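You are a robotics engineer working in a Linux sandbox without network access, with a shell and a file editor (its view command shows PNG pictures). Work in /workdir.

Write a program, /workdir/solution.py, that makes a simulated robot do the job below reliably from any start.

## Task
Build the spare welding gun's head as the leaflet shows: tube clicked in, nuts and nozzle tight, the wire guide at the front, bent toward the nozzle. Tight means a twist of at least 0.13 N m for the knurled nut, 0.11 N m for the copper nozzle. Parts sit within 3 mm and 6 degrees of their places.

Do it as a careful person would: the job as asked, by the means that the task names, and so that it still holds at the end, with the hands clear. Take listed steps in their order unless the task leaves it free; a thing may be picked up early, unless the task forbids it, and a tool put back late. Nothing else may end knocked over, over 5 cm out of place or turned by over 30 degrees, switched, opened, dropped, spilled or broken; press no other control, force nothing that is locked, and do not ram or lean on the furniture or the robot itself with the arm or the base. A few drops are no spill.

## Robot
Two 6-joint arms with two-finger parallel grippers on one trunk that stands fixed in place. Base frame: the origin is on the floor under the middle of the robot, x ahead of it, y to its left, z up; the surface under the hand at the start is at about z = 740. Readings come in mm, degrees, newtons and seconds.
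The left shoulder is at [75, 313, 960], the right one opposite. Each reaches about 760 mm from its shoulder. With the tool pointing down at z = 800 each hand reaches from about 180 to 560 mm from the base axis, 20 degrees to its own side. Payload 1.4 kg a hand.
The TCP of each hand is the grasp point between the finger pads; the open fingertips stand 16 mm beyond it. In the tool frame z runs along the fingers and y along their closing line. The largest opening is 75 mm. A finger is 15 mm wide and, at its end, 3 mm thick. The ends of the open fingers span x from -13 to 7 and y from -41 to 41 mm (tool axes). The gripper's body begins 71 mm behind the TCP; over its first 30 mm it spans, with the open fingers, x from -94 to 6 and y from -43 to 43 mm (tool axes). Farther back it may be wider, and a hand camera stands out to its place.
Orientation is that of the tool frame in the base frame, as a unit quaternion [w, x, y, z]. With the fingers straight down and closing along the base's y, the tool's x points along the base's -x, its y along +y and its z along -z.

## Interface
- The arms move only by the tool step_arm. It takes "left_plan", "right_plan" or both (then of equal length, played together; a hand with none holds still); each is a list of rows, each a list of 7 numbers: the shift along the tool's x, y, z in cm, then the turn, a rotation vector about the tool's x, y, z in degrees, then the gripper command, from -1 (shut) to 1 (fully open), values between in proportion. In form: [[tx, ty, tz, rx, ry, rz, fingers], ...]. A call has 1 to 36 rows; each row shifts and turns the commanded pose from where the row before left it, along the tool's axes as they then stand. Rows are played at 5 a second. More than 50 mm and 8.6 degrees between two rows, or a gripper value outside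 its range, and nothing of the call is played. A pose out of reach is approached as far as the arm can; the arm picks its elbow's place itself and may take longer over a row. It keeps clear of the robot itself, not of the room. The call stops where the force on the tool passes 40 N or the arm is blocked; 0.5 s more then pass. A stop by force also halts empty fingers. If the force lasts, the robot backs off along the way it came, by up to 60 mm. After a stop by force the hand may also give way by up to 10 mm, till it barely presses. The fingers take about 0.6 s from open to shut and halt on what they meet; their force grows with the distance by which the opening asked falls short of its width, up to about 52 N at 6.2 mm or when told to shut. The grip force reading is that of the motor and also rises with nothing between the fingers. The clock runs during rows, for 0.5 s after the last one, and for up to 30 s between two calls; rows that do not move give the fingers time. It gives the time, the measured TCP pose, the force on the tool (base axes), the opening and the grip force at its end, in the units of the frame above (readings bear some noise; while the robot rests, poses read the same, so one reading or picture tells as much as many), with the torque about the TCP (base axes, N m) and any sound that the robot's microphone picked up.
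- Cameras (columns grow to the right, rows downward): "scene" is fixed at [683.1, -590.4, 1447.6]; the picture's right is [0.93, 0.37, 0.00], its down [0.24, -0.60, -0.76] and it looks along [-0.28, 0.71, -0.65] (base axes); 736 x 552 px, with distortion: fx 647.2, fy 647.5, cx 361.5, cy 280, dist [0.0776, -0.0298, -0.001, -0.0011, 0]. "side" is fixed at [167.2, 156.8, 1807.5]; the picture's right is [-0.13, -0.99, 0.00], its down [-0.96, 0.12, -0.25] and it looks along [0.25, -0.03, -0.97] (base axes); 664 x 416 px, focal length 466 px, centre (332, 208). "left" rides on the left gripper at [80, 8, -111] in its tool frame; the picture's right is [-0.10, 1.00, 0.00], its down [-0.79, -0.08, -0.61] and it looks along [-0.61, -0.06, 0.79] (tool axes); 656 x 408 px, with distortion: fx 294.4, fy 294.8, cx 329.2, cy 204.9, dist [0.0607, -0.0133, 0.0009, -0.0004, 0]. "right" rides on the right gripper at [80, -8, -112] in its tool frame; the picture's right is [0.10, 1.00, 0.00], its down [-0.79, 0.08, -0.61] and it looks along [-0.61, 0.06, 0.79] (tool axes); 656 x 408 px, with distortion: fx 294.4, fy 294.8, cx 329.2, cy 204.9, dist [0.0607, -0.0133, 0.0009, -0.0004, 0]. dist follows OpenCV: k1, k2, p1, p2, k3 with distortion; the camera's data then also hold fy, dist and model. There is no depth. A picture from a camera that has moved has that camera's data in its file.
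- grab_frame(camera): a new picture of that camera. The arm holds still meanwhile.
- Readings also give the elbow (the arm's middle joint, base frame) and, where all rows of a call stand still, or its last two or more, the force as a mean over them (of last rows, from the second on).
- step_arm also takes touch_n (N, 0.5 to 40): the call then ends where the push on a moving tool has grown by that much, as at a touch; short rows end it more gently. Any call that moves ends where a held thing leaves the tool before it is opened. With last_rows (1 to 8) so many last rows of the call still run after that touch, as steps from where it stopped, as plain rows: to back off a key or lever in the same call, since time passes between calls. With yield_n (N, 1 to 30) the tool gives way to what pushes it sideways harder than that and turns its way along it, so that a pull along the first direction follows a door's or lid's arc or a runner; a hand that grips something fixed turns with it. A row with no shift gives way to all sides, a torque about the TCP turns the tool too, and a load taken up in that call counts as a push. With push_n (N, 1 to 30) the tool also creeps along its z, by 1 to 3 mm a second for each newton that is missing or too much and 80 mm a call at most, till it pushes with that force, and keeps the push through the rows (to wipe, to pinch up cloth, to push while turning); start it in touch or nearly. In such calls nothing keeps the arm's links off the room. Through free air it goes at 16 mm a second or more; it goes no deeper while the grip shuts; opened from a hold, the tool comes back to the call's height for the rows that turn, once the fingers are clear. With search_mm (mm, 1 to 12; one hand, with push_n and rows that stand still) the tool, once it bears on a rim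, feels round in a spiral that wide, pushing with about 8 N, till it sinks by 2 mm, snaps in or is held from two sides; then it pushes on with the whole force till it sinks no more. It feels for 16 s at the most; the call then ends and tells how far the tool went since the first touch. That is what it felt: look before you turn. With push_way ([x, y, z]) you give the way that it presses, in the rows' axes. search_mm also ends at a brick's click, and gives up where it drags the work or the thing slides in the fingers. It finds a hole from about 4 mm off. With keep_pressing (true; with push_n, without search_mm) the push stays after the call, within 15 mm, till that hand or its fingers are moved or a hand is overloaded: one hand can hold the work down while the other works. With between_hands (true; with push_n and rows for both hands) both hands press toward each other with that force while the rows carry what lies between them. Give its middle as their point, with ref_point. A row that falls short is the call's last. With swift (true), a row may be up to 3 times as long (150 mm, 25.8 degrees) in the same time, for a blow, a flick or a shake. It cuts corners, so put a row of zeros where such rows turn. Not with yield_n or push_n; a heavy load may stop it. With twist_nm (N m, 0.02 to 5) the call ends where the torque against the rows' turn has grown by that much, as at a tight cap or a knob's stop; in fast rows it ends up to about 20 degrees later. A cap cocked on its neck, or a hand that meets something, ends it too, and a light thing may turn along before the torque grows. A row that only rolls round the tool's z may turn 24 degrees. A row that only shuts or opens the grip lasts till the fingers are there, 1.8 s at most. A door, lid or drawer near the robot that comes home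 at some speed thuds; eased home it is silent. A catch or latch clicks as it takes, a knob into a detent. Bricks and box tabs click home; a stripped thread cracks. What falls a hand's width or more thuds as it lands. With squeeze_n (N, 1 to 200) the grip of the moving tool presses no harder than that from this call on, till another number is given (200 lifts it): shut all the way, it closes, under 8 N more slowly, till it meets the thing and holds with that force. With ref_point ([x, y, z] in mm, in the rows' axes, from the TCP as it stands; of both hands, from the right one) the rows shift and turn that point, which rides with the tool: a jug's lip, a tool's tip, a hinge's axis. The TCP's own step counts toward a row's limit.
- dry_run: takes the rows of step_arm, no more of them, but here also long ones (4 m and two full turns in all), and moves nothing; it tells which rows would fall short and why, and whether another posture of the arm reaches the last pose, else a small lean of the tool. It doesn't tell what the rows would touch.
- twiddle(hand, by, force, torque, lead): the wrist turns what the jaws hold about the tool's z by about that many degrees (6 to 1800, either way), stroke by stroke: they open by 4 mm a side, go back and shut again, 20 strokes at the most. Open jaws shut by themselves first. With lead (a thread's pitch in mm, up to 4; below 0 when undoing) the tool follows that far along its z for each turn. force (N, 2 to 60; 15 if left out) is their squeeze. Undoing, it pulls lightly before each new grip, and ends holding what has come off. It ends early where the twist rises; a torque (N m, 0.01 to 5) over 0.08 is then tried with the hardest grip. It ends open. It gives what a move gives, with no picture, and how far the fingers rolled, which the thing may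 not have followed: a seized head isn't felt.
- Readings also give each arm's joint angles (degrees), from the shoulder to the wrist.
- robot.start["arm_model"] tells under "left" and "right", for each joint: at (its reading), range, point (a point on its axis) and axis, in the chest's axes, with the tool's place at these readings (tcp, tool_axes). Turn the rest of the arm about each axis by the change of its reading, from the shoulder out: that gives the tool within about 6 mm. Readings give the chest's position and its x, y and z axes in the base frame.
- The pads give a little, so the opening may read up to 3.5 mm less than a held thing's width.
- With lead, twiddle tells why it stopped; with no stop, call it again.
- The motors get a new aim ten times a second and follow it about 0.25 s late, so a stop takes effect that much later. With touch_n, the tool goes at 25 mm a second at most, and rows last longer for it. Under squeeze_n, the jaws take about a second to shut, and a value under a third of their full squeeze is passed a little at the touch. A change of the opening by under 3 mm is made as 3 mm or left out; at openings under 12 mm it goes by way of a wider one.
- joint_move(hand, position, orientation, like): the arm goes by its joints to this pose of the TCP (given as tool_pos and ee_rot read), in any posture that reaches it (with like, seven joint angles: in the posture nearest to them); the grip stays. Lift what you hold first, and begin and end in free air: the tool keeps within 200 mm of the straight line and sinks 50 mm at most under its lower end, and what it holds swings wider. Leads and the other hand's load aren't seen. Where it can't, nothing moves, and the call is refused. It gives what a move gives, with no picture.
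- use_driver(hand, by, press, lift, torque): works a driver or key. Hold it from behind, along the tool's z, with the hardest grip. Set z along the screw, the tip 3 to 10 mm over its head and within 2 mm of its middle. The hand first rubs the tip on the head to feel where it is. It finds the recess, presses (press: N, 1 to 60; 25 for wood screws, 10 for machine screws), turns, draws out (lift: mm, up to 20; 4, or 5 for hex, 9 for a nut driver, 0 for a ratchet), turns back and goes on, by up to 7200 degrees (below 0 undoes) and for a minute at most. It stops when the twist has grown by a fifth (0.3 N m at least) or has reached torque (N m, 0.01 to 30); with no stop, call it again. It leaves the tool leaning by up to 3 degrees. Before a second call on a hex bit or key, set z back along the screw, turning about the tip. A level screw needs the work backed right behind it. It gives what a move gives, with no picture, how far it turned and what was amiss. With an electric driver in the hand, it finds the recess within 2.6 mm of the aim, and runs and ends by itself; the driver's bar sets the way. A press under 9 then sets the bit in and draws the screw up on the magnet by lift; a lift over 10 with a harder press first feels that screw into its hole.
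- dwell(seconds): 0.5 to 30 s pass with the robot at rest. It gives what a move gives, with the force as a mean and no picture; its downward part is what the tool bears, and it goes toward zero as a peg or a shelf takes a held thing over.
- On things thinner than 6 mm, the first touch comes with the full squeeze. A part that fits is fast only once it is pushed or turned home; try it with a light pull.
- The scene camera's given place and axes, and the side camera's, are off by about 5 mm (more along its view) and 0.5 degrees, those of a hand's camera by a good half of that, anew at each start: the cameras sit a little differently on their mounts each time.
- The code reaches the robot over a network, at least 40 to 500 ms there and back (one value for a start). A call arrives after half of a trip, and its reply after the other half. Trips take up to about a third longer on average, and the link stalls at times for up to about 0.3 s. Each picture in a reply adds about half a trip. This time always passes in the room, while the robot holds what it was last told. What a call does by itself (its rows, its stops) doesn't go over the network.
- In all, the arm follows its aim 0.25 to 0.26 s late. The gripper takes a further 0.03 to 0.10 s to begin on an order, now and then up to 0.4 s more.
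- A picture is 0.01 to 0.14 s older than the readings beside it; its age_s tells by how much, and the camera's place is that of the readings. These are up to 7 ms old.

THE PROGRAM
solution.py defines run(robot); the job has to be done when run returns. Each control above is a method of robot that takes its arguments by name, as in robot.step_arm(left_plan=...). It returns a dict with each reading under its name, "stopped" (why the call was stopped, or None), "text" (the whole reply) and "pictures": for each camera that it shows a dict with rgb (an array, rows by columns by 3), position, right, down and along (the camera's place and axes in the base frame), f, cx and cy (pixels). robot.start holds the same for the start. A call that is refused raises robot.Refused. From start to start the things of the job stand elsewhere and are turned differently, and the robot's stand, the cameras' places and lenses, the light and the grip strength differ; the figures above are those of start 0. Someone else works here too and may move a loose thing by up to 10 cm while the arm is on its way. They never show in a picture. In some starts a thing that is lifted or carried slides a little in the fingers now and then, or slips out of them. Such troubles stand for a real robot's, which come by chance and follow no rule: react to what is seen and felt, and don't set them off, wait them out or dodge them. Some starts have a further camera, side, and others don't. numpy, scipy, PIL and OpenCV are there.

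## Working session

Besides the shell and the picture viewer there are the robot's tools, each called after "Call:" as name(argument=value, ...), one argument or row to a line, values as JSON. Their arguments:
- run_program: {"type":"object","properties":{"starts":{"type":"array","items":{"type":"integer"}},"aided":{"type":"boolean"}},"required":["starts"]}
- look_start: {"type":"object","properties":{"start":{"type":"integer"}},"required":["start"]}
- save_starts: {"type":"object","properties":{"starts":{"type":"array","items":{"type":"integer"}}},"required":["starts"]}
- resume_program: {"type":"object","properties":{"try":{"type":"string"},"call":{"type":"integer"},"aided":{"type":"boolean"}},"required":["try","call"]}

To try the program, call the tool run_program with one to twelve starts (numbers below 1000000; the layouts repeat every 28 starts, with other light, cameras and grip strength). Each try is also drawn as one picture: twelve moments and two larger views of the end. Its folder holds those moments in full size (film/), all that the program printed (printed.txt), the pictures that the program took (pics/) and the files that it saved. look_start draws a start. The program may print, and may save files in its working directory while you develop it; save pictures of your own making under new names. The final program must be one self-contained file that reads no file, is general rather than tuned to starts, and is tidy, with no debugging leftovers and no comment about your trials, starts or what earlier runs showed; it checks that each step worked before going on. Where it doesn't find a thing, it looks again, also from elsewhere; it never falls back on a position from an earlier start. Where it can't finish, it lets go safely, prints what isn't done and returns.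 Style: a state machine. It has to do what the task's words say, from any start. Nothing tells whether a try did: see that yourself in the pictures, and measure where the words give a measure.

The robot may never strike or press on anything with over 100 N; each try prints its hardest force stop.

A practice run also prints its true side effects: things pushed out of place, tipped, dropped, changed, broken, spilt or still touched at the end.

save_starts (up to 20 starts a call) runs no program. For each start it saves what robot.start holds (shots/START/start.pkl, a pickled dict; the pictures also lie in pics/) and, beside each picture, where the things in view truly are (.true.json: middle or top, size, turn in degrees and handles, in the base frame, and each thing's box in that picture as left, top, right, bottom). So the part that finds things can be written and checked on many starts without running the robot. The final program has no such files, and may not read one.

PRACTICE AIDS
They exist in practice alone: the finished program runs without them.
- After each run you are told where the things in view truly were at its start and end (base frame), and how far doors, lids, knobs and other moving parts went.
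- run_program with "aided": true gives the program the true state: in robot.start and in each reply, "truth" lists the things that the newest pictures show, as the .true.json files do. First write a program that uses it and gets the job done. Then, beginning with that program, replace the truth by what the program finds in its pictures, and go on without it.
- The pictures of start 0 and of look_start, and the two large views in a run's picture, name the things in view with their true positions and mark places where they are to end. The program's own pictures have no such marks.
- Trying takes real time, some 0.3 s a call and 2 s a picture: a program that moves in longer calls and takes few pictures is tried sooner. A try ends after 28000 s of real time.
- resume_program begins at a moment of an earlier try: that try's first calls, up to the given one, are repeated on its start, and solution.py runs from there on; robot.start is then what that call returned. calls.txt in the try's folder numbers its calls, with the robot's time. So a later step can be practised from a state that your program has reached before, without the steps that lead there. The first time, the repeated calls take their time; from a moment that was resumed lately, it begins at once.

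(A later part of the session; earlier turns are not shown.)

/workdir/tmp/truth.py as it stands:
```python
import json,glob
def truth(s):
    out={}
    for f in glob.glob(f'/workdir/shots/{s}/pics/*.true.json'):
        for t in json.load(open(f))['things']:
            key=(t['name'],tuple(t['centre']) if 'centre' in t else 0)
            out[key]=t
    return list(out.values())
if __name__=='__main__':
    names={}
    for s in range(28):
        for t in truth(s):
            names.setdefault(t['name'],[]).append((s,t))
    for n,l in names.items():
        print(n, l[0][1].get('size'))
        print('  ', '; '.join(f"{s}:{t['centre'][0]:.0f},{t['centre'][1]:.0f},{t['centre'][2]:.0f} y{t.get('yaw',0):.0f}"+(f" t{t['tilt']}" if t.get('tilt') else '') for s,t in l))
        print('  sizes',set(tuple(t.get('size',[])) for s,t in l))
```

```bash
cd /workdir; cat src/f_parts.py src/g_looking.py
```

```text
# ---------------------------------------------------------------------------------------------
# The parts, the ways to hold them, and the choice of hand and grasp
# ---------------------------------------------------------------------------------------------

UPRIGHT, ON_SIDE, UPSIDE_DOWN = np.eye(4), turn(0, 90), turn(0, 180)
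MOVE_COST = 9.0
TILTS, DEPTHS = [*range(-170, 30, 10), *range(25, 60, 5), *range(60, 181, 10)], (0, 4, 7, 10, 12, 14, 16)
SQUARE, SWINGING = [(0, 18), (0, 9)], [(0, 11)]
SKEWED = SQUARE + [(skew, 14 + 0.6 * abs(skew)) for skew in (-45, -36, -24, -12, 12, 24, 36, 45)]


class Grasps:
    """Ways to hold a part. Each has a frame on the part, the tool's pose in that frame, a width and a cost."""

    def __init__(self, ways):
        self.holds, self.hands, self.widths, self.costs = (np.array(column) for column in zip(*ways))


def carrying_grasps(holds):
    """A hold is a point of the part, the azimuths to come from, the width there and a cost."""
    grasps = Grasps([(shift(*point), tool_axes(azimuth, tilt) @ shift(x=2, z=-depth), width, cost + 0.25 * depth)
                     for point, azimuths, width, cost in holds for azimuth in azimuths for tilt in TILTS for depth in DEPTHS])
    lifts = 2.2 - FINGERS[1].height(grasps.holds @ grasps.hands)
    lifts *= (lifts > 0) & (lifts < 5) & (norm(grasps.hands[:, :3, 3]) > 13)
    grasps.hands, grasps.costs = shift(z=lifts) @ grasps.hands, grasps.costs + 0.25 * lifts
    return grasps


def turning_grasps(height, width):
    """The fingers reach down to a height on a round part, with their lowest edge across its axis."""
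    tilts = np.arange(-20, 91, 5)
    hands = tool_axes(0, tilts) @ shift(-FINGER_FRONT * np.minimum(tilts / 45, 1), 0, np.maximum(tilts - 45, 0) / 6 - FINGER_TIP)
    return Grasps([(shift(z=height), shift(z=-FINGERS[1].height(hand)) @ hand, width, 0) for hand in hands])


class Part(Thing):
    """The part goes to place, on its host, by sinking from rise mm above it; it looks the same when
    turned by period."""

    def __init__(self, name, kind, shape, rests, period, holds, host, place, rise):
        super().__init__(name, shape, [(shift(z=-shape.height(pose)) @ pose, p) for pose, p in rests])
        self.kind, self.host, self.place, self.rise = kind, host, place, rise
        self.turns, self.grasps = turn(2, np.arange(0, 360, period)), carrying_grasps(holds)
        self.fast = kind in ("plate", "arm")

    @property
    def goal(self):
        """Its place, given where its host truly sits."""
        return self.place if self.host is None else self.host.pose @ inverse(self.host.place) @ self.place


def parts_in_order():
    """The leaflet's steps."""
    parts, level = [], SEAT
    for name, colour, height in (("collimator lens", "green", 12), ("focus lens", "blue", 12), ("seal frame", "dark", 9),
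                                 ("cover glass", "red", 12), ("front plate", "grey", 12)):
        boss, middle = name == "front plate", (0, 0, height / 2)
        parts.append(Part(name, "plate", plate_shape(colour, height, boss),
                          [(UPRIGHT, 180), (ON_SIDE, 360 if boss else 180)] + [(UPSIDE_DOWN, 180)] * boss, 180,
                          [(middle, (0,), 40, 0), ((-18, 0, height / 2), (0,), 40, 6), (middle, (90,), 72, 3)],
                          None, shift(z=level), STUD_TOP - level))
        level += height
    front, socket = parts[-1], level - 6
    nuts = [Part("knurled nut", "nut", nut_shape(), [(UPRIGHT, 1), (ON_SIDE, 360), (UPSIDE_DOWN, 1)], 15,
                 [((0, 0, 15), (0,), 20, 0), ((0, 0, 19), (0,), 20, 1)], None, shift(x=x, z=level), STUD_TOP - level)
            for x in (-STUD_X, STUD_X)]
    tube = Part("scale tube", "tube", tube_shape(), [(ON_SIDE, 360)], 15,
                [((0, 0, 50), (0,), 15, 0)], front, shift(z=socket), 18)
    walls = [(apply(turn(2, side), (12, -2 * way, 9)), (side + 90 * way,), 3.5, 8) for side in (0, 90, 180) for way in (-1, 1)]
    guide = Part("guide arm", "arm", guide_arm_shape(), [(UPRIGHT, 360)], 360,
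                 [((0, -30, 6), (90, 270), 17.7, 0), ((0, 0, 6), (90, 270), 27.5, 1), ((0, -15.7, 6), (0, 180), 58.9, 2)] + walls,
                 front, shift(z=level), 65)
    nozzle = Part("copper nozzle", "nozzle", nozzle_shape(), [(UPRIGHT, 1), (turn(0, 108), 360)], 15,
                  [((0, 0, 7), (0,), 22, 0)], tube, shift(z=socket + 63), 8)
    wire = Part("wire guide", "wire", wire_guide_shape(), [(turn(1, 90), 360), (turn(1, -90), 360)], 360,
                [((0, 0, 29), (0, 90, 180, 270), 12.5, 0)], guide, shift(y=SOCKET_Y, z=socket), 18)
    return parts + nuts + [tube, guide, nozzle, wire]


class Reach:
    """What each grasp of a part costs one arm at one pose. There is a row for each turn of the part that looks
    the same and each style of the jaws: their skew, to which a flat part turns as they shut, and their extra opening.
    The slow test for room around the hand is made on demand."""

    def __init__(self, arm, part, grasps, pose, rise, styles, fitting=False):
        self.arm, self.part, self.pose, self.rise = arm, part, pose, rise
        self.turns = np.repeat(part.turns, len(styles), 0)
        skews, extras = np.tile(styles, (len(part.turns), 1)).T[..., None]
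        self.tools = pose @ self.turns[:, None] @ grasps.holds @ turn(2, skews) @ grasps.hands
        self.openings = np.minimum(grasps.widths + extras, FULL_GAP)
        self.skews = np.broadcast_to(np.abs(skews), self.openings.shape)
        tilts = 180 - lean(self.tools)
        self.own = self.skews / 6 + 1.5 * (extras < 10) + (tilts / 32) ** 2 + fitting * 14 * ramp(tilts, 32, 52)
        self.costs, self.upward = np.full(tilts.shape, np.inf), np.zeros(tilts.shape, bool)
        self.tested = False
        able = (FINGERS[1].height(self.tools) > 0) & (CAMERA_BODY.height(self.tools) > 0) & (tilts < 105)
        able &= (self.skews == 0) | (grasps.widths < 50)
        self.costs[able] = self.own[able] + self._cost(joint_room(arm.joints(self.tools[able], 0)), 12)

    @staticmethod
    def _cost(free, clear):
        """Grazing something is a last resort."""
        cost = 6 / np.maximum(clear, 0.8) + (clear < 0.8) * (35 - 10 * clear) + 50 / np.maximum(free, 3)
        return np.where((clear > -1.5) & (free > 3), cost, np.inf)

    def test(self):
        arm, able = self.arm, np.isfinite(self.costs)
        others = arm.room.obstacles(self.part)
        with_part = np.vstack([others, apply(self.pose, self.part.shape.skin[0])])

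        def cost_at(moved, points):
            q, gaps = arm.joints(moved(self.tools[able]), 1), self.openings[able]
            return self._cost(joint_room(q), np.minimum(arm.clearance(q, gaps, points, 12), 2 * arm.height(q, gaps) - 1.5))

        self.costs[able] = cost_at(lambda T: T, with_part)
        able = np.isfinite(self.costs)
        outs = np.array([np.maximum(*(cost_at(lambda T: backed_off(T, upward, d), with_part) for d in (18, STANDOFF))) + upward
                         for upward in (False, True)])
        risen = cost_at(lambda T: shift(z=self.rise + 10) @ T, others)
        self.costs[able] = self.own[able] + np.max([self.costs[able], outs.min(0), risen], 0)
        self.upward[able] = outs.argmin(0)
        self.tested = True


class Move:
    """One arm takes a part by one grasp, and either sets it down at a stop or, with none, fits it."""

    def __init__(self, start, end, k, fitting):
        self.arm, self.part, grasps = start.arm, start.part, start.part.grasps
        first, second = start.costs[:, k].argmin(), end.costs[:, k].argmin()
        self.approach, self.opening = inverse(start.pose) @ start.tools[first, k], start.openings[first, k]
        self.grasp, self.width = start.turns[first] @ grasps.holds[k] @ grasps.hands[k], grasps.widths[k]
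        self.skew, self.lift, self.release = start.skews[first, k], start.rise + 10, end.openings[second, k]
        self.in_upward, self.out_upward = start.upward[first, k], end.upward[second, k]
        self.spin = end.turns[second] @ inverse(start.turns[first])
        self.stop = None if fitting else end.pose

    @property
    def goal(self):
        return (self.part.goal if self.stop is None else self.stop) @ self.spin


def cheapest_way(part, places):
    """Places hold a Reach for each arm; gives the cost and the moves from the first place to the last."""
    costs = np.array([[reach.costs.min(0) for reach in place] for place in places]).reshape(len(places), -1)
    own = np.tile(part.grasps.costs, len(HANDS)) + MOVE_COST
    togo, ways = np.r_[np.full(len(places) - 1, np.inf), 0], [[] for _ in places]
    for _ in range(3):
        ends = (costs + togo[:, None]).argmin(0)
        totals = costs + own + (costs + togo[:, None]).min(0)
        ways = [[(i, ends[k], *divmod(k, len(part.grasps.costs)))] + ways[ends[k]] if totals[i, k] < togo[i] else ways[i]
                for i, k in enumerate(totals.argmin(1))]
        togo = np.minimum(togo, totals.min(1))
    return togo[0], [(places[i][arm], places[j][arm], grasp) for i, j, arm, grasp in ways[0]]


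def next_move(room, part, stops):
    """The first move of the best way to a part's place; a way by the table is sought if the direct one is poor."""
    def place(*where):
        return [Reach(arm, part, part.grasps, *where) for arm in room.arms]

    flat, raised = part.kind in ("plate", "arm") and abs(part.pose[2, 2]) > 0.9, part.shape.height(part.pose) > 4
    places = [place(part.pose, 22 * raised, SKEWED if flat else SQUARE), place(part.goal, part.rise, SQUARE, True)]
    for poses in ([], stops):
        places[1:1] = [place(pose, 10, SQUARE[:1]) for pose in poses]
        while True:
            cost, way = cheapest_way(part, places)
            untested = {reach for move in way for reach in move[:2] if not reach.tested}
            if not untested:
                break
            for reach in untested:
                reach.test()
        if cost < 2 * MOVE_COST + 12:
            break
    if not way:
        raise Trouble(f"neither hand can take the {part.name}")
    return Move(*way[0], len(way) == 1)


def table_stops(room, part, ground):
    """Poses in which a part may be set down: on free spots amid the points known to be table."""
    grid = np.mgrid[-400:400:15, -300:300:15].reshape(2, -1).T
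    sides = ConvexHull(ground).equations
    grid = grid[(grid @ sides[:, :2].T + sides[:, 2]).max(1) < 0]
    gaps = cKDTree(room.obstacles(part)[:, :2]).query(grid)[0]
    spots = {tuple(grid[(norm(grid - apply(room.base.pose, (370, y, 0))[:2]) + 5 * np.maximum(75 - gaps, 0)).argmin()])
             for y in (-170, 0, 170)}
    return [shift(*spot) @ turn(2, yaw) @ rest for spot in spots for rest, period in part.rests
            for yaw in np.arange(0, period, 20)]


def resting_place(room, arm, ground):
    """Where a held part can best be left on the table, however it lies in the hand."""
    part = arm.load
    poses = (np.array(table_stops(room, part, ground))[:, None] @ part.turns).reshape(-1, 4, 4)
    sunk = np.maximum(1.5 - arm.height(arm.joints(poses @ inverse(part.node.pose), 1), arm.gap), 1.5) - 1.5
    poses = shift(z=sunk) @ poses
    q = arm.joints(poses @ inverse(part.node.pose), 1)
    free = np.minimum(joint_room(q), 2 * arm.clearance(q, arm.gap + 18, room.obstacles(), 10))
    return poses[(3 * sunk + 60 / np.maximum(free, 0.1)).argmin()]


# ---------------------------------------------------------------------------------------------
# Looking for things
# ---------------------------------------------------------------------------------------------

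SURVEY_SPOTS = ((470, 60), (420, 350), (640, 230), (330, 80))
SEARCH_SPOTS = [np.array([x, y, 0.0]) for x in (-400, -220, -40, 140, 320, 470) for y in (-190, -20, 150)]
WALL_SIDE = -470.0


def viewpoint(room, arm, target, distance, slant, swing=0.0):
    """Joint angles from which the camera sees a point ahead of the fingers, about as far and as slanted as asked."""
    far, tilt, aside = (a.ravel() for a in np.meshgrid(distance * np.array([0.85, 1, 1.15, 1.35, 1.6, 2]),
                                                       slant + np.arange(-20, 41, 10), swing + np.arange(-30, 31, 15)))
    away = np.asarray(target) - arm.home
    axes = tool_axes(math.degrees(math.atan2(away[1], away[0])) + aside, tilt - 19)
    tools = shift(*target) @ axes @ turn(1, -19) @ shift(z=-far) @ turn(1, 19) @ shift(*-arm.mount.pose[:3, 3])
    q = arm.joints(tools, 1)
    costs = np.abs(np.log(far / distance)) / 0.15 + np.abs(tilt - slant) / 10 + np.abs(aside - swing) / 15
    costs += 100 * (joint_room(q) < 4) + 100 * (tools[:, 2, 3] < 60) + 100 * (tools[:, 0, 3] < WALL_SIDE)
    costs += 100 * (arm.clearance(q, FULL_GAP, room.obstacles(), 40) < 30)
    return q[costs.argmin()] if costs.min() < 100 else None


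class Lookout:
    """Finds the things and keeps their estimates fresh. Ground holds points known to be table."""

    def __init__(self, room):
        self.room = room
        self.gun = room.add(Thing("gun", gun_shape(), [(UPRIGHT, 360)]))
        self.leaflet = room.add(Thing("leaflet", leaflet_shape(), [(UPRIGHT, 360)]))
        self.block = room.add(Thing("block", block_shape(), [(UPRIGHT, 180)]))
        self.stand = room.add(Thing("stand", stand_shape(), [(UPRIGHT, 360)]))
        self.parts = [room.add(part) for part in parts_in_order()]
        self.gun.fitted = True
        self.ground = [(-60, -50), (-60, 50), (200, -50), (200, 50)]

    def look_from(self, arm, *aim):
        q = viewpoint(self.room, arm, *aim)
        if q is None:
            return None
        arm.opening = FULL_GAP
        arm.travel(q)
        view = self.room.view(arm)
        view.measure_jaws()
        return view

    def table_spot(self, arm, x, y):
        return apply(self.room.base.pose, (x, SIDE[arm.hand] * y, TABLE_HEIGHT))

    def nearest_arm(self, point):
        return min(self.room.arms, key=lambda arm: norm(arm.home - point))

    def find_gun(self, arm):
        room = self.room
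        for k, spot in enumerate(SURVEY_SPOTS * 2):
            target = (0, 0, 40) if self.gun.known else self.table_spot(arm, *spot)
            view = self.look_from(arm, target, 450, 40, (0, 15, -15)[k % 3])
            found = view and view.find(self.gun, self.gun.rests, 0.35)
            if not found:
                continue
            if not self.gun.known:
                base = inverse(found[0]) @ room.base.pose
                about_gun = adjoint(inverse(base))
                room.belief.reset(room.base, base, about_gun @ variances(50, 50, 3, 0.1, 0.1, 12) @ about_gun.T)
            if view.measure(self.gun, found[1]):
                self.gun.known = True
                return view
        raise Trouble("the gun was not found")

    def put(self, thing, pose, slide, spin):
        self.room.belief.reset(thing.node, pose, on_table(pose, slide, spin))
        thing.known = True

    def locate(self, view, thing, rests):
        """Searches a picture for a thing on the table, and moves its estimate there."""
        found = view.find(thing, rests)
        if found:
            self.put(thing, found[0], 30, 12)
            thing.known = view.measure(thing, found[1])
            self.ground.append(thing.pose[:2, 3].copy())
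        return bool(found) and thing.known

    def refresh(self, view, loose=True):
        """Measures all that a picture should show, and finds again what has been moved; gives what was seen."""
        seen = []
        for thing in sorted([self.gun] + self.parts, key=lambda t: not t.fitted):
            showing = view.showing(thing) if thing.known and not thing.holder and (loose or thing.fitted) else 0
            if showing < 25:
                continue
            if view.measure(thing, jolt=None if thing.fitted else on_table(thing.pose, 4, 6)):
                seen.append(thing)
            elif showing > 40 and not thing.fitted and thing.shape.height(thing.pose) < 4:
                self.locate(view, thing, thing.rests[:1])
        return seen

    def search(self, view):
        """Looks in a picture for what is not known yet, lying as it would at first."""
        if not self.leaflet.known:
            pose = view.find_sheet(self.leaflet, LEAFLET_WIDTH)
            if pose is not None:
                self.put(self.leaflet, pose, 0, 0)
        slots = {"tube": TUBE_IN_BLOCK, "wire": WIRE_IN_BLOCK}
        if not self.block.known and self.locate(view, self.stand, self.stand.rests):
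            self.stand.known = False
            self.put(self.block, self.stand.pose, 0, 0)
            for part in self.parts:
                if part.kind in slots:
                    self.put(part, self.stand.pose @ shift(*slots[part.kind]), 4, 5)
        for part in self.parts:
            if not part.known and part.kind not in slots:
                self.locate(view, part, part.rests[:2 if part.kind == "nozzle" else 1])

    def survey(self, arm):
        """Sees the gun from several sides, which calibrates the arm, and the table on the arm's side."""
        self.search(self.find_gun(arm))
        aims = [((0, 0, 60), *aim) for aim in ((300, 55, -35), (260, 75, 0), (300, 55, 35))]
        for aim in aims + [(self.table_spot(arm, *spot), 400, 30) for spot in SURVEY_SPOTS[1:3]]:
            view = self.look_from(arm, *aim)
            if view:
                self.refresh(view)
                self.search(view)

    def seek(self, part):
        """Looks for a part around the place where it was last, then all over the table."""
        last = part.pose[:3, 3] * [1, 1, 0]
        aims = [(self.nearest_arm(last), last, 300, 30, swing) for swing in (0, 35, -35)]
        aims += [(self.nearest_arm(spot), spot, 330, 25, 0) for spot in sorted(SEARCH_SPOTS, key=lambda s: norm(s - last))]
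        part.known = False
        for aim in aims:
            view = self.look_from(*aim)
            if view:
                self.refresh(view)
                self.search(view)
                if part.known or self.locate(view, part, part.rests):
                    return
        raise Trouble(f"the {part.name} was not found")

    def sight(self, arm):
        """Measures the head as it is so far, and the part in the hand."""
        view, part = self.room.view(arm), arm.load
        self.refresh(view, loose=False)
        self.room.belief.loosen(part.node, in_hand(part, 0.5, 0.4))
        return view.measure(part, least=0.48, jolt=in_hand(part, 5, 8))

    def inspect(self, arm, part, goal):
        """Looks at a part that was let go on the head; gives how far it is from its goal (mm, degrees), or None."""
        for swing in (None, 0, 40, -40):
            view = self.room.view(arm) if swing is None else self.look_from(arm, goal[:3, 3], 200, 70, swing)
            if view:
                self.room.belief.reset(part.node, goal, variances(0.8, 0.8, 2, 1, 1, 1))
                part.known, part.fitted = True, False
                self.refresh(view, loose=False)
                if view.measure(part, least=0.5, jolt=variances(1.5, 1.5, 6, 4, 4, 3)):
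                    return untwist(inverse(goal) @ part.pose)
        return None
```

```bash
cd /workdir; cat src/h_hands.py src/i_job.py
```

```text
# ---------------------------------------------------------------------------------------------
# Fitting a held part, and turning a threaded one
# ---------------------------------------------------------------------------------------------

SPOTS = np.array([(0, 0), (0, 0)] + [(r * math.cos(a), r * math.sin(a)) for r, count in ((1.2, 6), (2.3, 10))
                                     for a in 2 * math.pi * (np.arange(count) * 0.382 % 1)])
DIAGONALS = [np.array([x, y]) / math.sqrt(2) for x in (-1, 1) for y in (-1, 1)]
ROCKING = ((1.5, 0), (2.2, 1.5), (3, -1.5), (3.8, 1.5), (4.6, -1.5), (5.4, 1.5))
LEDGE, BOSS_HEIGHT = 139.0, 12.0
TIGHT = {"nut": 0.13, "nozzle": 0.11}
PUSHES = {"tube": 25, "wire": 18}
KNURLS = {"nut": (15.5, 20), "nozzle": (2, 22)}


def leaning(height, corner, tilt, yaw=0.0):
    """A station in which the part bears and leans toward one of its corners."""
    return height, 8 * corner, (-tilt * corner[1], tilt * corner[0], yaw)


class Fitting:
    """Brings a held part into its place. Heights are counted from there."""

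    def __init__(self, lookout, move):
        self.lookout, self.move, self.arm, self.part = lookout, move, move.arm, move.part

    def at(self, height, spot=(0, 0), tilt=(0, 0, 0)):
        """The tool's pose that puts the part there."""
        goal = self.move.goal
        middle = goal[:3, 3]
        return twist([*middle + (*spot, height), *tilt]) @ shift(*-middle) @ goal @ inverse(self.part.node.pose)

    @property
    def offset(self):
        return self.part.pose[:3, 3] - self.move.goal[:3, 3]

    def feasible(self):
        """Whether the hand, as the part now lies in it, can go all the way."""
        q = self.arm.joints(np.array([self.at(height) for height in (0, self.part.rise + 10)]))
        points = self.lookout.room.obstacles()
        gaps = [shape.clearance(poses, points, 5) for shape, poses in self.arm.bodies(q, self.arm.gap)[:-1]]
        return joint_room(q).min() > 1 and np.min(gaps) > -1.5

    def hover(self, mouth, spot=(0, 0), sweep=7.0, gain=0.8):
        """Brings the part just above a mouth, by sight. It comes from the same side each time, which
        takes up the play of the joints. What it still misses by is kept as the trim of the next moves."""
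        away = self.move.goal[:2, 3] - self.arm.home[:2]
        side = spot + sweep * np.array([-away[1], away[0]]) / norm(away)
        for _ in range(4):
            self.arm.glide(*(self.at(mouth + z, s) for z, s in ((10, spot), (10, side), (8, spot), (4, spot))), pace=6, gain=gain)
            self.lookout.sight(self.arm)
            off, gain = self.offset - (*spot, mouth + 4), 0.7
            self.trim = off * [0.4, 0.4, 1]
            self.note("hover", mouth)
            if norm(off[:2]) < 0.9 and abs(off[2]) < 3:
                return

    def note(self, tag, height=0):
        pass

    def slide(self, *stations, **options):
        """Moves through (height, spot, tilt) with no correction, so the part presses on what is in its way."""
        self.arm.glide(*(shift(*-self.trim) @ self.at(*station) for station in stations), gain=0, **options)

    def land(self, mouth, spot=(0, 0)):
        """Sets the part down on a mouth; true if it goes in."""
        self.slide((mouth - 5, spot), pace=2)
        if 0.8 < mouth - self.offset[2] < 3:
            self.slide((mouth - 8, spot), pace=2)
        self.note("land", mouth)
        return mouth - self.offset[2] > 2.8

    def enter(self, mouth, sweep):
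        for k, spot in enumerate(SPOTS):
            self.hover(mouth, spot, sweep, 0.0 if k else 0.8)
            if self.land(mouth, spot):
                return
        raise Trouble(f"the {self.part.name} does not go on")

    def lower(self, floor, ledge=None):
        """Slides the part down to a height. It leans to pass the ledge where the studs get thicker;
        where it sticks it is rocked, toward each corner in turn."""
        aim = self.offset[2]
        if ledge is not None:
            aim = ledge - 8
            self.slide(*(leaning(height, DIAGONALS[0], 3.5) for height in (self.offset[2], aim)), pace=3, spin=2)
        for k in range(24):
            height = self.offset[2]
            self.note("lower", aim)
            if height > max(aim + 5.5, floor + 3.5):
                self.slide(*(leaning(aim, DIAGONALS[k % 4], *way) for way in ROCKING), pace=5, spin=1.2)
            elif aim > floor - 2.5:
                aim = max(min(height, aim) - 12, floor - 2.5)
                self.slide((aim,), pace=4)
            else:
                return
        raise Trouble(f"the {self.part.name} sticks on its way down")

    def feel_in(self, push):
        """Feels round for the hole and pushes on; gives whether a click was heard."""
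        arm = self.arm
        stopped = arm.still(3, push_n=push, search_mm=5, push_way=(-arm.tool[2, :3]).tolist())
        heard = arm.room.readings["text"].partition("heard:")[2]
        self.note("search")
        if not stopped:
            arm.resync()
        self.note("resync")
        return "snap" in heard or "click" in heard

    def holds_fast(self):
        """A light pull."""
        start = self.arm.tool
        self.arm.glide(shift(z=22) @ start, pace=4)
        rise = self.arm.tool[2, 3] - start[2, 3]
        self.note("pull")
        if rise < 8:
            self.arm.glide(start, pace=4, gain=0)
        return rise < 8

    def push_home(self, push):
        """For parts that are fast once pushed in."""
        for k, spot in enumerate(SPOTS[1:5]):
            self.hover(self.part.rise, spot, gain=0.8)
            self.land(self.part.rise, spot)
            clicked = self.feel_in(push)
            if self.offset[2] < 3 and (clicked or self.holds_fast()):
                return
            self.arm.glide(shift(z=self.part.rise + 10 - self.offset[2]) @ self.arm.tool, pace=6)
        raise Trouble(f"the {self.part.name} does not go in")

    def start_thread(self):
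        """Presses a threaded part on and gives it its first turn."""
        mouth, turned = self.part.rise, ((0, 0), (0, 0, -12))
        self.enter(mouth, 7)
        self.slide((mouth - 24,), (mouth - 24, *turned), pace=4, spin=2)
        self.note("turned")
        self.slide((mouth, *turned), pace=4)
        self.note("eased")

    def run(self):
        part = self.part
        if part.kind == "plate":
            self.enter(part.rise, 7)
            self.lower(0, LEDGE - part.place[2, 3])
        elif part.kind == "arm":
            self.enter(part.rise, 7)
            self.lower(BOSS_HEIGHT + 14)
            self.enter(BOSS_HEIGHT, 2)
            self.lower(0)
        elif part.kind in TIGHT:
            self.start_thread()
        else:
            self.push_home(PUSHES[part.kind])


class Screwing:
    """Turns a threaded part clockwise, in the longest strokes that one of the hands can make.
    The open hand swings back at a height that is clear, and dips to grip."""

    DIP = 3.5

    def __init__(self, room, part):
        self.part, grasps, choices = part, turning_grasps(*KNURLS[part.kind]), []
        for arm in room.arms:
            reach = Reach(arm, part, grasps, part.goal, 0, SWINGING)
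            reach.test()
            worst = reach.costs
            for steps in range(1, 10):
                worst = np.maximum(worst, np.roll(reach.costs, -steps, 0))
                choices.append((worst.min() + 40 / steps, arm, reach, steps, *np.unravel_index(worst.argmin(), worst.shape)))
        cost, self.arm, reach, steps, last, k = min(choices, key=lambda choice: choice[0])
        if not np.isfinite(cost):
            raise Trouble(f"neither hand can turn the {part.name}")
        self.grasp = shift(z=-self.DIP) @ part.turns[last] @ grasps.holds[k] @ grasps.hands[k]
        self.arc, self.width, self.opening = 15.0 * steps, grasps.widths[k], reach.openings[last, k]
        self.upward = reach.upward[(last + steps) % len(part.turns), k]
        self.angle = self.arc

    def at(self, angle, lift=0.0):
        return self.part.goal @ shift(z=lift) @ turn(2, angle) @ self.grasp

    def swing(self, angle, hop=0.0, **options):
        """Moves round the part's axis, higher by hop on the way."""
        angles = np.linspace(self.angle, angle, 2 + int(abs(angle - self.angle) / 10))[1:]
        stopped = self.arm.glide(*(self.at(a, hop * (a != angle)) for a in angles), gain=0, **options)
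        self.angle = angle + heading(inverse(self.at(angle) @ inverse(self.grasp)) @ self.arm.tool @ inverse(self.grasp)) * bool(stopped)
        return stopped or ""

    def stroke(self, torque):
        """Takes a new grip and turns; gives the angle turned and whether the torque ended it."""
        arm = self.arm
        arm.opening = self.opening
        if self.angle < self.arc:
            self.swing(self.arc, self.DIP)
        arm.settle(self.at(self.arc), 2.0, 1.5, 2)
        arm.shut(200)
        if abs(arm.gap - self.width + 1.5) > 3.5:
            raise Trouble(f"the {self.part.name} is not between the fingers")
        stopped = self.swing(0.0, -6.0, twist_nm=torque)
        if stopped and "torque" not in stopped:
            raise Trouble(f"the hand lost the {self.part.name} or was stopped while turning it")
        return self.arc - self.angle, bool(stopped)

    def run(self):
        """Spins the part down, tightens it, and proves that it then bears more than the twist asked."""
        for _ in range(int(4500 / self.arc)):
            if self.stroke(0.1)[1]:
                self.stroke(0.2)
                angle, stopped = self.stroke(TIGHT[self.part.kind] + 0.02)
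                if stopped and angle < 30:
                    return
        raise Trouble(f"the {self.part.name} does not get tight")


# ---------------------------------------------------------------------------------------------
# The state machine
# ---------------------------------------------------------------------------------------------

MOST_TROUBLES = 8


class Job:
    """Each state is a method that does one step and gives the next state."""

    def __init__(self, robot):
        self.room = Room(robot)
        self.lookout = Lookout(self.room)
        self.todo = list(self.lookout.parts)
        self.arm, self.move, self.goal, self.troubles = None, None, None, 0

    @property
    def part(self):
        return self.todo[0]

    def run(self, state):
        while state:
            try:
                state = state()
            except Trouble as trouble:
                print(f"Trouble: {trouble}.")
                self.troubles += 1
                state = self.recover if self.troubles <= MOST_TROUBLES else self.give_up

    def survey(self):
        for arm in self.room.arms[::-1]:
            self.lookout.survey(arm)
        return self.next_part

    def next_part(self):
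        self.troubles, self.goal = 0, None
        return self.plan if self.todo else self.finish

    def find(self):
        self.lookout.seek(self.part)
        return self.plan

    def plan(self):
        if not self.part.known:
            return self.find
        self.move = next_move(self.room, self.part, table_stops(self.room, self.part, self.lookout.ground))
        self.arm = self.move.arm
        return self.approach

    def approach(self):
        """Goes near the part and makes sure that it is still there."""
        move, arm, part = self.move, self.arm, self.part
        planned = part.pose
        arm.opening = move.opening
        arm.travel(arm.joints(backed_off(planned @ move.approach, move.in_upward)))
        seen = part in self.lookout.refresh(self.room.view(arm))
        moved = untwist(inverse(planned) @ part.pose)
        if norm(moved[:3]) > 15 or norm(moved[3:]) > 15:
            return self.plan
        if not seen:
            part.known = False
            raise Trouble(f"the {part.name} is not where it was")
        return self.take

    def take(self):
        move, arm, part = self.move, self.arm, self.part
        tool = part.pose @ move.approach
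        arm.advance(tool, move.in_upward, np.clip((move.opening - move.width) / 6, 0.7, 2))
        off = untwist(inverse(tool) @ arm.tool) * [1, 0, 1, 0, 1, 0]
        arm.shut(30 if part.kind == "plate" else 200)
        if abs(arm.gap - move.width + 1.5) > 3.5 or arm.gap < 0.5:
            raise Trouble(f"the {part.name} is not between the fingers")
        over_head = norm((part.pose - part.goal)[:2, 3]) < 15
        lift = max(move.lift, over_head * (part.goal[2, 3] + part.rise + 5 - part.pose[2, 3])) + 12
        arm.take_on(part, move.grasp @ twist(off), 1.5 + move.skew / 6)
        self.goal = None
        lifted = shift(z=lift) @ arm.tool
        arm.glide(lifted)
        arm.settle(lifted, 8, 6, 2)
        return self.fit if move.stop is None else self.set_down

    def let_go(self, opening, upward):
        arm = self.arm
        arm.unload()
        arm.opening = opening
        arm.glide(backed_off(arm.tool, upward))

    def set_down(self):
        """Leaves the part on the table, to be taken anew."""
        arm, part = self.arm, self.part
        stop = self.move.goal if self.move.stop is not None else resting_place(self.room, arm, self.lookout.ground)

        def at(height):
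            return shift(z=height) @ stop @ inverse(part.node.pose)

        arm.travel(arm.joints(at(30)))
        self.lookout.sight(arm)
        for height in (14, 6, -1):
            arm.glide(at(height), pace=5, gain=0.8)
        arm.settle(at(0), 5, 1.5, 1)
        self.let_go(self.move.release, self.move.out_upward or self.move.stop is None)
        self.lookout.put(part, stop, 3, 4)
        return self.plan

    def fit(self):
        fitting = Fitting(self.lookout, self.move)
        self.arm.travel(self.arm.joints(fitting.at(self.part.rise + 20)))
        self.goal = self.move.goal
        self.lookout.sight(self.arm)
        if not fitting.feasible():
            return self.set_down
        fitting.run()
        self.part.fast = self.part.kind not in TIGHT
        self.let_go(self.move.release, self.move.out_upward)
        return self.check

    def screw(self):
        screwing = Screwing(self.room, self.part)
        arm = self.arm = screwing.arm
        arm.opening = screwing.opening
        start = screwing.at(screwing.arc)
        arm.travel(arm.joints(backed_off(start, screwing.upward)))
        self.lookout.refresh(self.room.view(arm), loose=False)
        arm.advance(start, screwing.upward, 2)
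        screwing.run()
        self.part.fast = True
        arm.opening = screwing.opening
        arm.glide(backed_off(arm.tool, screwing.upward))
        return self.check

    def check(self):
        """Sees whether the part sits in its place."""
        part = self.part
        off = self.lookout.inspect(self.arm, part, self.goal)
        if off is None:
            part.known, self.goal = False, None
            raise Trouble(f"the {part.name} is not on the head")
        straight = norm(off[:2]) < 2.5 and norm(off[3:5]) < 5
        if straight and part.kind in TIGHT and not part.fast and off[2] < part.rise:
            return self.screw
        if not (straight and abs(off[2]) < 2.5 and part.fast):
            part.fast, self.goal = False, self.goal if part.kind in TIGHT else None
            raise Trouble(f"the {part.name} does not sit in its place")
        self.room.belief.reset(part.node, part.goal, variances(0.4, 0.4, 0.3, 0.3, 0.3, 0.6))
        part.fitted = True
        print(f"The {part.name} is in its place.")
        self.todo.pop(0)
        return self.next_part

    def recover(self):
        """Frees the hand and goes on from what is still true."""
        arm = self.arm
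        if arm is None:
            return self.survey
        arm.resync()
        arm.still(3)
        if not arm.load and arm.gap > 1.5:
            arm.opening = min(max(arm.gap + 10, arm.opening), FULL_GAP)
        low = arm.load and self.goal is not None
        rise = self.goal[2, 3] + self.part.rise + 15 - self.part.pose[2, 3] if low else 30
        arm.glide(shift(z=max(rise, 10)) @ arm.tool, pace=8)
        if arm.load:
            return self.set_down
        return self.plan if self.goal is None else self.check

    def give_up(self):
        for part in self.todo:
            print(f"Not done: {part.name}.")
        try:
            if self.arm and self.arm.load:
                self.set_down()
        except Trouble as trouble:
            print(f"Trouble: {trouble}.")
        return self.finish

    def finish(self):
        for arm in self.room.arms:
            try:
                arm.park()
            except Trouble as trouble:
                print(f"Trouble: {trouble}.")
        return None


def run(robot):
    job = Job(robot)
    job.run(job.survey)
```

```bash
cd /workdir; cat dev/devtail.py dev/full.py dev/lib.py dev/lg.py dev/mock.py
```

```text
# ---- development only
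import pickle, time, os
np.set_printoptions(precision=2,suppress=True,linewidth=200)
DEV=dict(calls=0,views=[],t0=time.time())
_call=Room.call
def _count(self,name,**kw):
    DEV['calls']+=1; r=_call(self,name,**kw); self.readings.pop('pictures',None)
    LOG.append(dict(call=DEV['calls'],name=name,kw={k:v for k,v in kw.items() if 'plan' not in k},text=r['text'],q=[a.q for a in self.arms],cmd=[a.command for a in self.arms],tool=[a.tool for a in self.arms]))
    if r.get('stopped'): say(f"   [{DEV['calls']}] stopped:",r['stopped'].replace('; the commanded pose is now the measured one',' (c=m)'))
    for line in r['text'].split('\n'):
        if any(w in line.lower() for w in ('sound','click','thud','crack','heard','microphone')): say(f"   [{DEV['calls']}] !!",line)
    return r
Room.call=_count
_view=Room.view
def _keep(self,arm):
    reply=self.call("grab_frame",camera=arm.hand); data=reply["pictures"][arm.hand]
    DEV['views'].append(dict(data=data,hand=arm.hand,call=DEV['calls'],readings=dict(self.readings),fits=[]))
    return View(data,arm,self.belief,self.things,self.arms)
Room.view=_keep
_accepts=View.accepts
def _logm(self,thing,m,least):
    ok=_accepts(self,thing,m,least); d=untwist(inverse(inverse(self.arm.camera)@thing.pose)@m.pose)
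    DEV['views'][-1]['fits'].append((thing.name,m.pose,ok,m.quality,self.colour_share(thing.shape,m.pose),0,m.samples,d))
    return ok
View.accepts=_logm
def fits(names=None):
    v=DEV['views'][-1]; return f"v{len(DEV['views'])-1} "+'; '.join(f"{f[0][:4]}{'' if f[2] else ' FAIL'} q{f[3]:.2f} c{f[4]:.2f} n{f[6]}" for f in v['fits'] if names is None or f[0] in names)
def checkpoint(job,name):
    robot=job.room.robot; job.room.robot=None
    pickle.dump((job,DEV['calls']),open(f'ck_{name}.pkl','wb')); job.room.robot=robot
    say(f"== checkpoint {name} call {DEV['calls']} t={job.room.readings['t']} real={time.time()-DEV['t0']:.0f}")
def restore(robot,path):
    import sys
    class U(pickle.Unpickler):
        def find_class(self,m,n): return globals()[n] if n in globals() and isinstance(globals()[n],type) and not m.startswith(('numpy','scipy','builtins')) else super().find_class(m,n)
    job,DEV['calls']=U(open(path,'rb')).load(); job.room.robot=robot; return job
def dump(): pickle.dump(DEV['views'],open('views.pkl','wb')); pickle.dump(LOG,open('log.pkl','wb'))
def _register():
    import sys,types
    m=types.ModuleType('soldev'); sys.modules['soldev']=m
    for n,c in list(globals().items()):
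        if isinstance(c,type) and c.__module__==Room.__module__ and c is not Room: c.__module__='soldev'; setattr(m,n,c)
    Room.__module__='soldev'; m.Room=Room
_register()


LOG=[]
TRACE=open('trace.txt','w')
def say(*a): print(*a,file=TRACE,flush=True)
def f1(v): return '['+' '.join(f'{x:.1f}' for x in v)+']'
def tru(room,name,near=None):
    T=[t for t in room.readings.get('truth',[]) if t['name']==name]
    if near is not None and T: T=[min(T,key=lambda t:norm(np.array(t['centre'][:2])-near))]
    return ' | '.join(f"{t['centre']} yaw {t['yaw']} tilt {t['tilt']} z {t['foot_top_z']}" for t in T)
def _note(self,tag,height=0):
    arm=self.arm; goal=self.move.goal; d=untwist(self.part.pose@inverse(goal)); lead=arm.poses(arm.command)[-1][:3,3]-arm.tool[:3,3]
    say(f"  [{DEV['calls']}] {tag:6s} off {f1(self.offset-[0,0,height])} rot {f1(d[3:])} lead {f1(lead)} F {f1(arm.reading('wrist_force'))}",
        (fits([self.part.name])+' '+tru(arm.room,self.part.name,apply(inverse(arm.room.base.pose),self.part.pose[:3,3])[:2])) if tag=='hover' else '')
Fitting.note=_note
_stroke=Screwing.stroke
def _logs(self,torque):
    c=DEV['calls']; r=_stroke(self,torque); a=self.arm
    say(f"  [{DEV['calls']}] stroke {torque} -> {r[0]:.0f} {r[1]} calls {DEV['calls']-c} gap {a.gap} M {a.reading('moment')[2]} F {f1(a.reading('wrist_force'))} off {f1((a.tool-self.at(self.angle))[:3,3])}"); return r
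Screwing.stroke=_logs
_sinit=Screwing.__init__
def _logi(self,room,part):
    _sinit(self,room,part); say(f"  screwing {self.arm.hand} arc {self.arc} tilt {180-lean(self.grasp):.0f} tip {FINGERS[1].height(self.grasp):.1f}")
Screwing.__init__=_logi
_inspect=Lookout.inspect
def _login(self,arm,part,goal):
    off=_inspect(self,arm,part,goal); say('  inspect',None if off is None else f1(off),fits([part.name]),tru(self.room,part.name,apply(inverse(self.room.base.pose),goal[:3,3])[:2])); return off
Lookout.inspect=_login
def drive(job,state,until=None):
    "Job.run with a trace and checkpoints"
    room=job.room; line=[]
    try:
        while state:
            name=state.__name__; n=11-len(job.todo)
            if name=='next_part' or name=='screw':
                checkpoint(job,f"{n}{'s'*(name=='screw')}")
            if until and until(job,name): break
            say(f"[{DEV['calls']}] t={room.readings['t']:.0f} {name.upper()} {job.part.name if job.todo else ''}")
            try:
                state=state()
                if name=='plan' and state.__name__=='approach':
                    m=job.move; say(f"  {m.arm.hand} width {m.width} open {m.opening:.0f} skew {m.skew} tilt {180-lean(job.part.pose@m.approach):.0f}->{180-lean(m.goal@m.grasp):.0f} tcp {f1(m.grasp[:3,3])} {'FIT' if m.stop is None else 'STAGE '+f1(m.stop[:2,3])} at {f1(job.part.pose[:3,3])} lean {lean(job.part.pose):.0f}")
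                if name=='approach': say('  ',fits())
                if name=='survey': say('  unknown:',[t.name for t in room.things if not t.known and t.name!='stand'])
            except Trouble as trouble:
                print(f"[{DEV['calls']}] Trouble in {name}: {trouble}."); say(f"[{DEV['calls']}] TROUBLE {trouble}")
                job.troubles+=1; state=job.recover if job.troubles<=MOST_TROUBLES else job.give_up
    finally:
        dump(); print(f"end: calls {DEV['calls']} t={room.readings['t']} real={time.time()-DEV['t0']:.0f} todo {len(job.todo)}")
def run(robot):
    job=Job(robot); drive(job,job.survey)
import glob,sys,pickle,time,os
_src=''.join(open(f).read() for f in sorted(glob.glob('/workdir/src/*.py')))
open('/workdir/tmp/all.py','w').write(_src)
exec(compile(_src,'/workdir/tmp/all.py','exec'))
sys.path[:0]=['/workdir/tmp','/workdir/dev']
from truth import truth
from show import load,tile,crop,plot
np.set_printoptions(precision=2,suppress=True,linewidth=200)
def start(s): return pickle.load(open(f'/workdir/shots/{s}/start.pkl','rb'))
def overlay(pic,items,f=3,box=None,pad=12):
    P=[pic.edge_model(sh,M)[0] for sh,M in items]; A=np.vstack(P)
    if box is None:
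        if not len(A): return pic.rgb[::-1,::-1].copy()
        lo=np.maximum(A.min(0)-pad,0).astype(int); hi=np.minimum(A.max(0)+pad,pic.size).astype(int)
    else: lo=np.array(box[:2]); hi=np.array(box[2:])
    if f>20: f=f/max(hi-lo)
    im=cv2.resize(pic.rgb[lo[1]:hi[1],lo[0]:hi[0]],None,fx=f,fy=f,interpolation=cv2.INTER_CUBIC)
    for u in A: cv2.circle(im,tuple(np.round(((u-lo+.5)*f-.5)*16).astype(int)),14,(255,0,255),-1,cv2.LINE_AA,4)
    return np.ascontiguousarray(im[::-1,::-1])
def views(run,st='*'): return pickle.load(open(glob.glob(f'/workdir/runs/{int(run):03d}_start{st}/views.pkl')[0],'rb'))
SH={t.name:t.shape for t in parts_in_order()}; SH.update(gun=gun_shape(),leaflet=leaflet_shape(),block=block_shape(),stand=stand_shape())
def vshow(V,idx,n=3,scale=.66,box=None,names=None,marks=True):
    ims=[]
    for i in idx:
        v=V[i]; p=Picture(v['data']); items=[(SH[f[0]],f[1]) for f in v['fits'] if marks and (names is None or f[0] in names)]
        im=overlay(p,items or [(OPEN_JAWS,shift(z=-500))],scale,box=box or (0,0,656,408)); cv2.putText(im,f"{i} {v['hand'][0]}",(2,14),0,.5,(0,255,255),1); ims.append(im)
    tile(ims,n)
PAL=dict(green=(0,200,0),blue=(0,80,255),red=(255,0,0),copper=(255,130,0),brass=(255,255,0),grey=(150,200,255),dark=(160,0,160),wood=(70,70,70))
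def cmap(p):
    im=sum(p.colours[c][...,None]*np.array(v) for c,v in PAL.items()); im=np.maximum(im,p.colours['white'][...,None]*255)
    return np.clip(im,0,255).astype(np.uint8)[::-1,::-1]
def load_ck(path):
    class U(pickle.Unpickler):
        def find_class(self,m,n): return globals()[n] if m=='soldev' else super().find_class(m,n)
    return U(open(path,'rb')).load()[0]
def gun_in_base(s):
    T=truth(s); tube=[t for t in T if t['name']=='scale tube']; wire=[t for t in T if t['name']=='wire guide']
    t=tube[0]; G=shift(t['centre'][0],t['centre'][1],740)@turn(2,t['yaw'])
    return G@shift(-250,15,0)
class Fake:
    def __init__(s,st): s.start=start(st)
def true_job(s,robot=None):
    job=Job(robot or Fake(s)); room=job.room; G=gun_in_base(s); room.base.pose=inverse(G); L=job.lookout; L.gun.known=True
    T=truth(s); used=[]
    for part in L.parts:
        t=[t for t in T if t['name']==part.name and t not in used][0]; used.append(t)
        R=turn(2,t['yaw'])@turn(0,t['tilt'] if t['tilt']>20 else 0); c=part.shape.corners; mid=(c.min(0)+c.max(0))/2
        P=inverse(G)@shift(*t['centre'])@R@shift(*-mid)
        if part.kind not in('tube','wire'): P=shift(z=-part.shape.height(P))@P
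        L.put(part,P,0,0); L.ground.append(P[:2,3].copy())
    L.put(L.block,shift(250,20),0,0)
    L.put(L.leaflet,shift(50,max(200,max(p.pose[1,3] for p in L.parts)+65)),0,0)
    return job
import pickle,sys,glob,re
L=pickle.load(open(glob.glob(f'/workdir/runs/{int(sys.argv[1]):03d}_start{sys.argv[2]}/log.pkl')[0],'rb'))
import numpy as np; np.set_printoptions(precision=1,suppress=True,linewidth=200)
h=sys.argv[3]; i=['left','right'].index(h)
for e in L:
    if int(sys.argv[4])<=e['call']<=int(sys.argv[5]):
        g=lambda k: (re.search(h+'_'+k+r': (.*)',e['text']) or [0,''])[1]
        print(e['call'],e['name'][:4],{k:v for k,v in e['kw'].items() if k!='push_way'} or '',e['tool'][i][:3,3],'q',e['q'][i],'F',g('wrist_force'),'gap',g('finger_gap'),g('finger_force'))
exec(open('/workdir/dev/lib.py').read())
os.chdir('/workdir/tmp'); exec(open('/workdir/dev/devtail.py').read().replace("open('trace.txt','w')","open(f'trace{sys.argv[1]}.txt','w')").replace('_register()\n\n','\n'))
def checkpoint(*a): pass
def dump(): pass
class Mock:
    class Refused(Exception): pass
    def __init__(s,st):
        s.start=start(st); s.r={k:v for k,v in s.start.items() if k!='pictures'}; s.T={}; s.t=0; s.turned=0
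        for h in HANDS:
            T=shift(*s.r[h+'_tool_pos']); T[:3,:3]=Rotation.from_quat(np.roll(s.r[h+'_ee_rot'],-1)).as_matrix(); s.T[h]=T
    def joint_move(s,**kw): return dict(s.r)
    def step_arm(s,**kw):
        h='left' if 'left_plan' in kw else 'right'; rows=np.array(kw[h+'_plan']); T=s.T[h]; stop=None; text=''; job=s.job
        assert 1<=len(rows)<=36 and (norm(rows[:,:3])<=5).all() and (norm(rows[:,3:6])<=8.6).all(), rows
        if 'twist_nm' in kw:
            s.turned+=1
            if s.turned>2: rows=rows[:1]; stop='the torque grew'
        elif not job.todo or job.part.kind not in TIGHT or job.arm.load: s.turned=0
        for r in rows: T=T@twist(r[:6]*[10,10,10,1,1,1])
        if 'search_mm' in kw: T=shift(z=-min(job.part.pose[2,3]-job.part.goal[2,3],20))@T; stop='sank'; text='heard: snap'
        s.T[h]=T; s.t+=len(rows)*.2+.9; gap=(rows[-1,6]+1)/2*75
        if gap<1: gap=(job.move.width if s.state!='screw' else 20)-1
        s.r.update({h+'_tool_pos':T[:3,3],h+'_ee_rot':np.roll(Rotation.from_matrix(T[:3,:3]).as_quat(),1),h+'_finger_gap':gap,'t':s.t,'stopped':stop,'text':text})
        return dict(s.r)
Room.view=lambda self,arm: DEV['views'].append(dict(fits=[]))
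Lookout.refresh=lambda self,v,loose=True: self.parts
Lookout.sight=lambda self,arm: True
def _insp(self,arm,part,goal): part.node.pose=goal; return np.zeros(6)
Lookout.inspect=_insp
Fitting.note=lambda *a: None

for st in map(int,sys.argv[1:]):
    m=Mock(st); job=m.job=true_job(st,m); say('=====',st)
    def until(job,name): m.state=name; return False
    import io,contextlib
    b=io.StringIO()
    with contextlib.redirect_stdout(b): drive(job,job.next_part,until)
    print(st,[l for l in b.getvalue().split('\n') if l and 'is in its place' not in l],flush=True)
```

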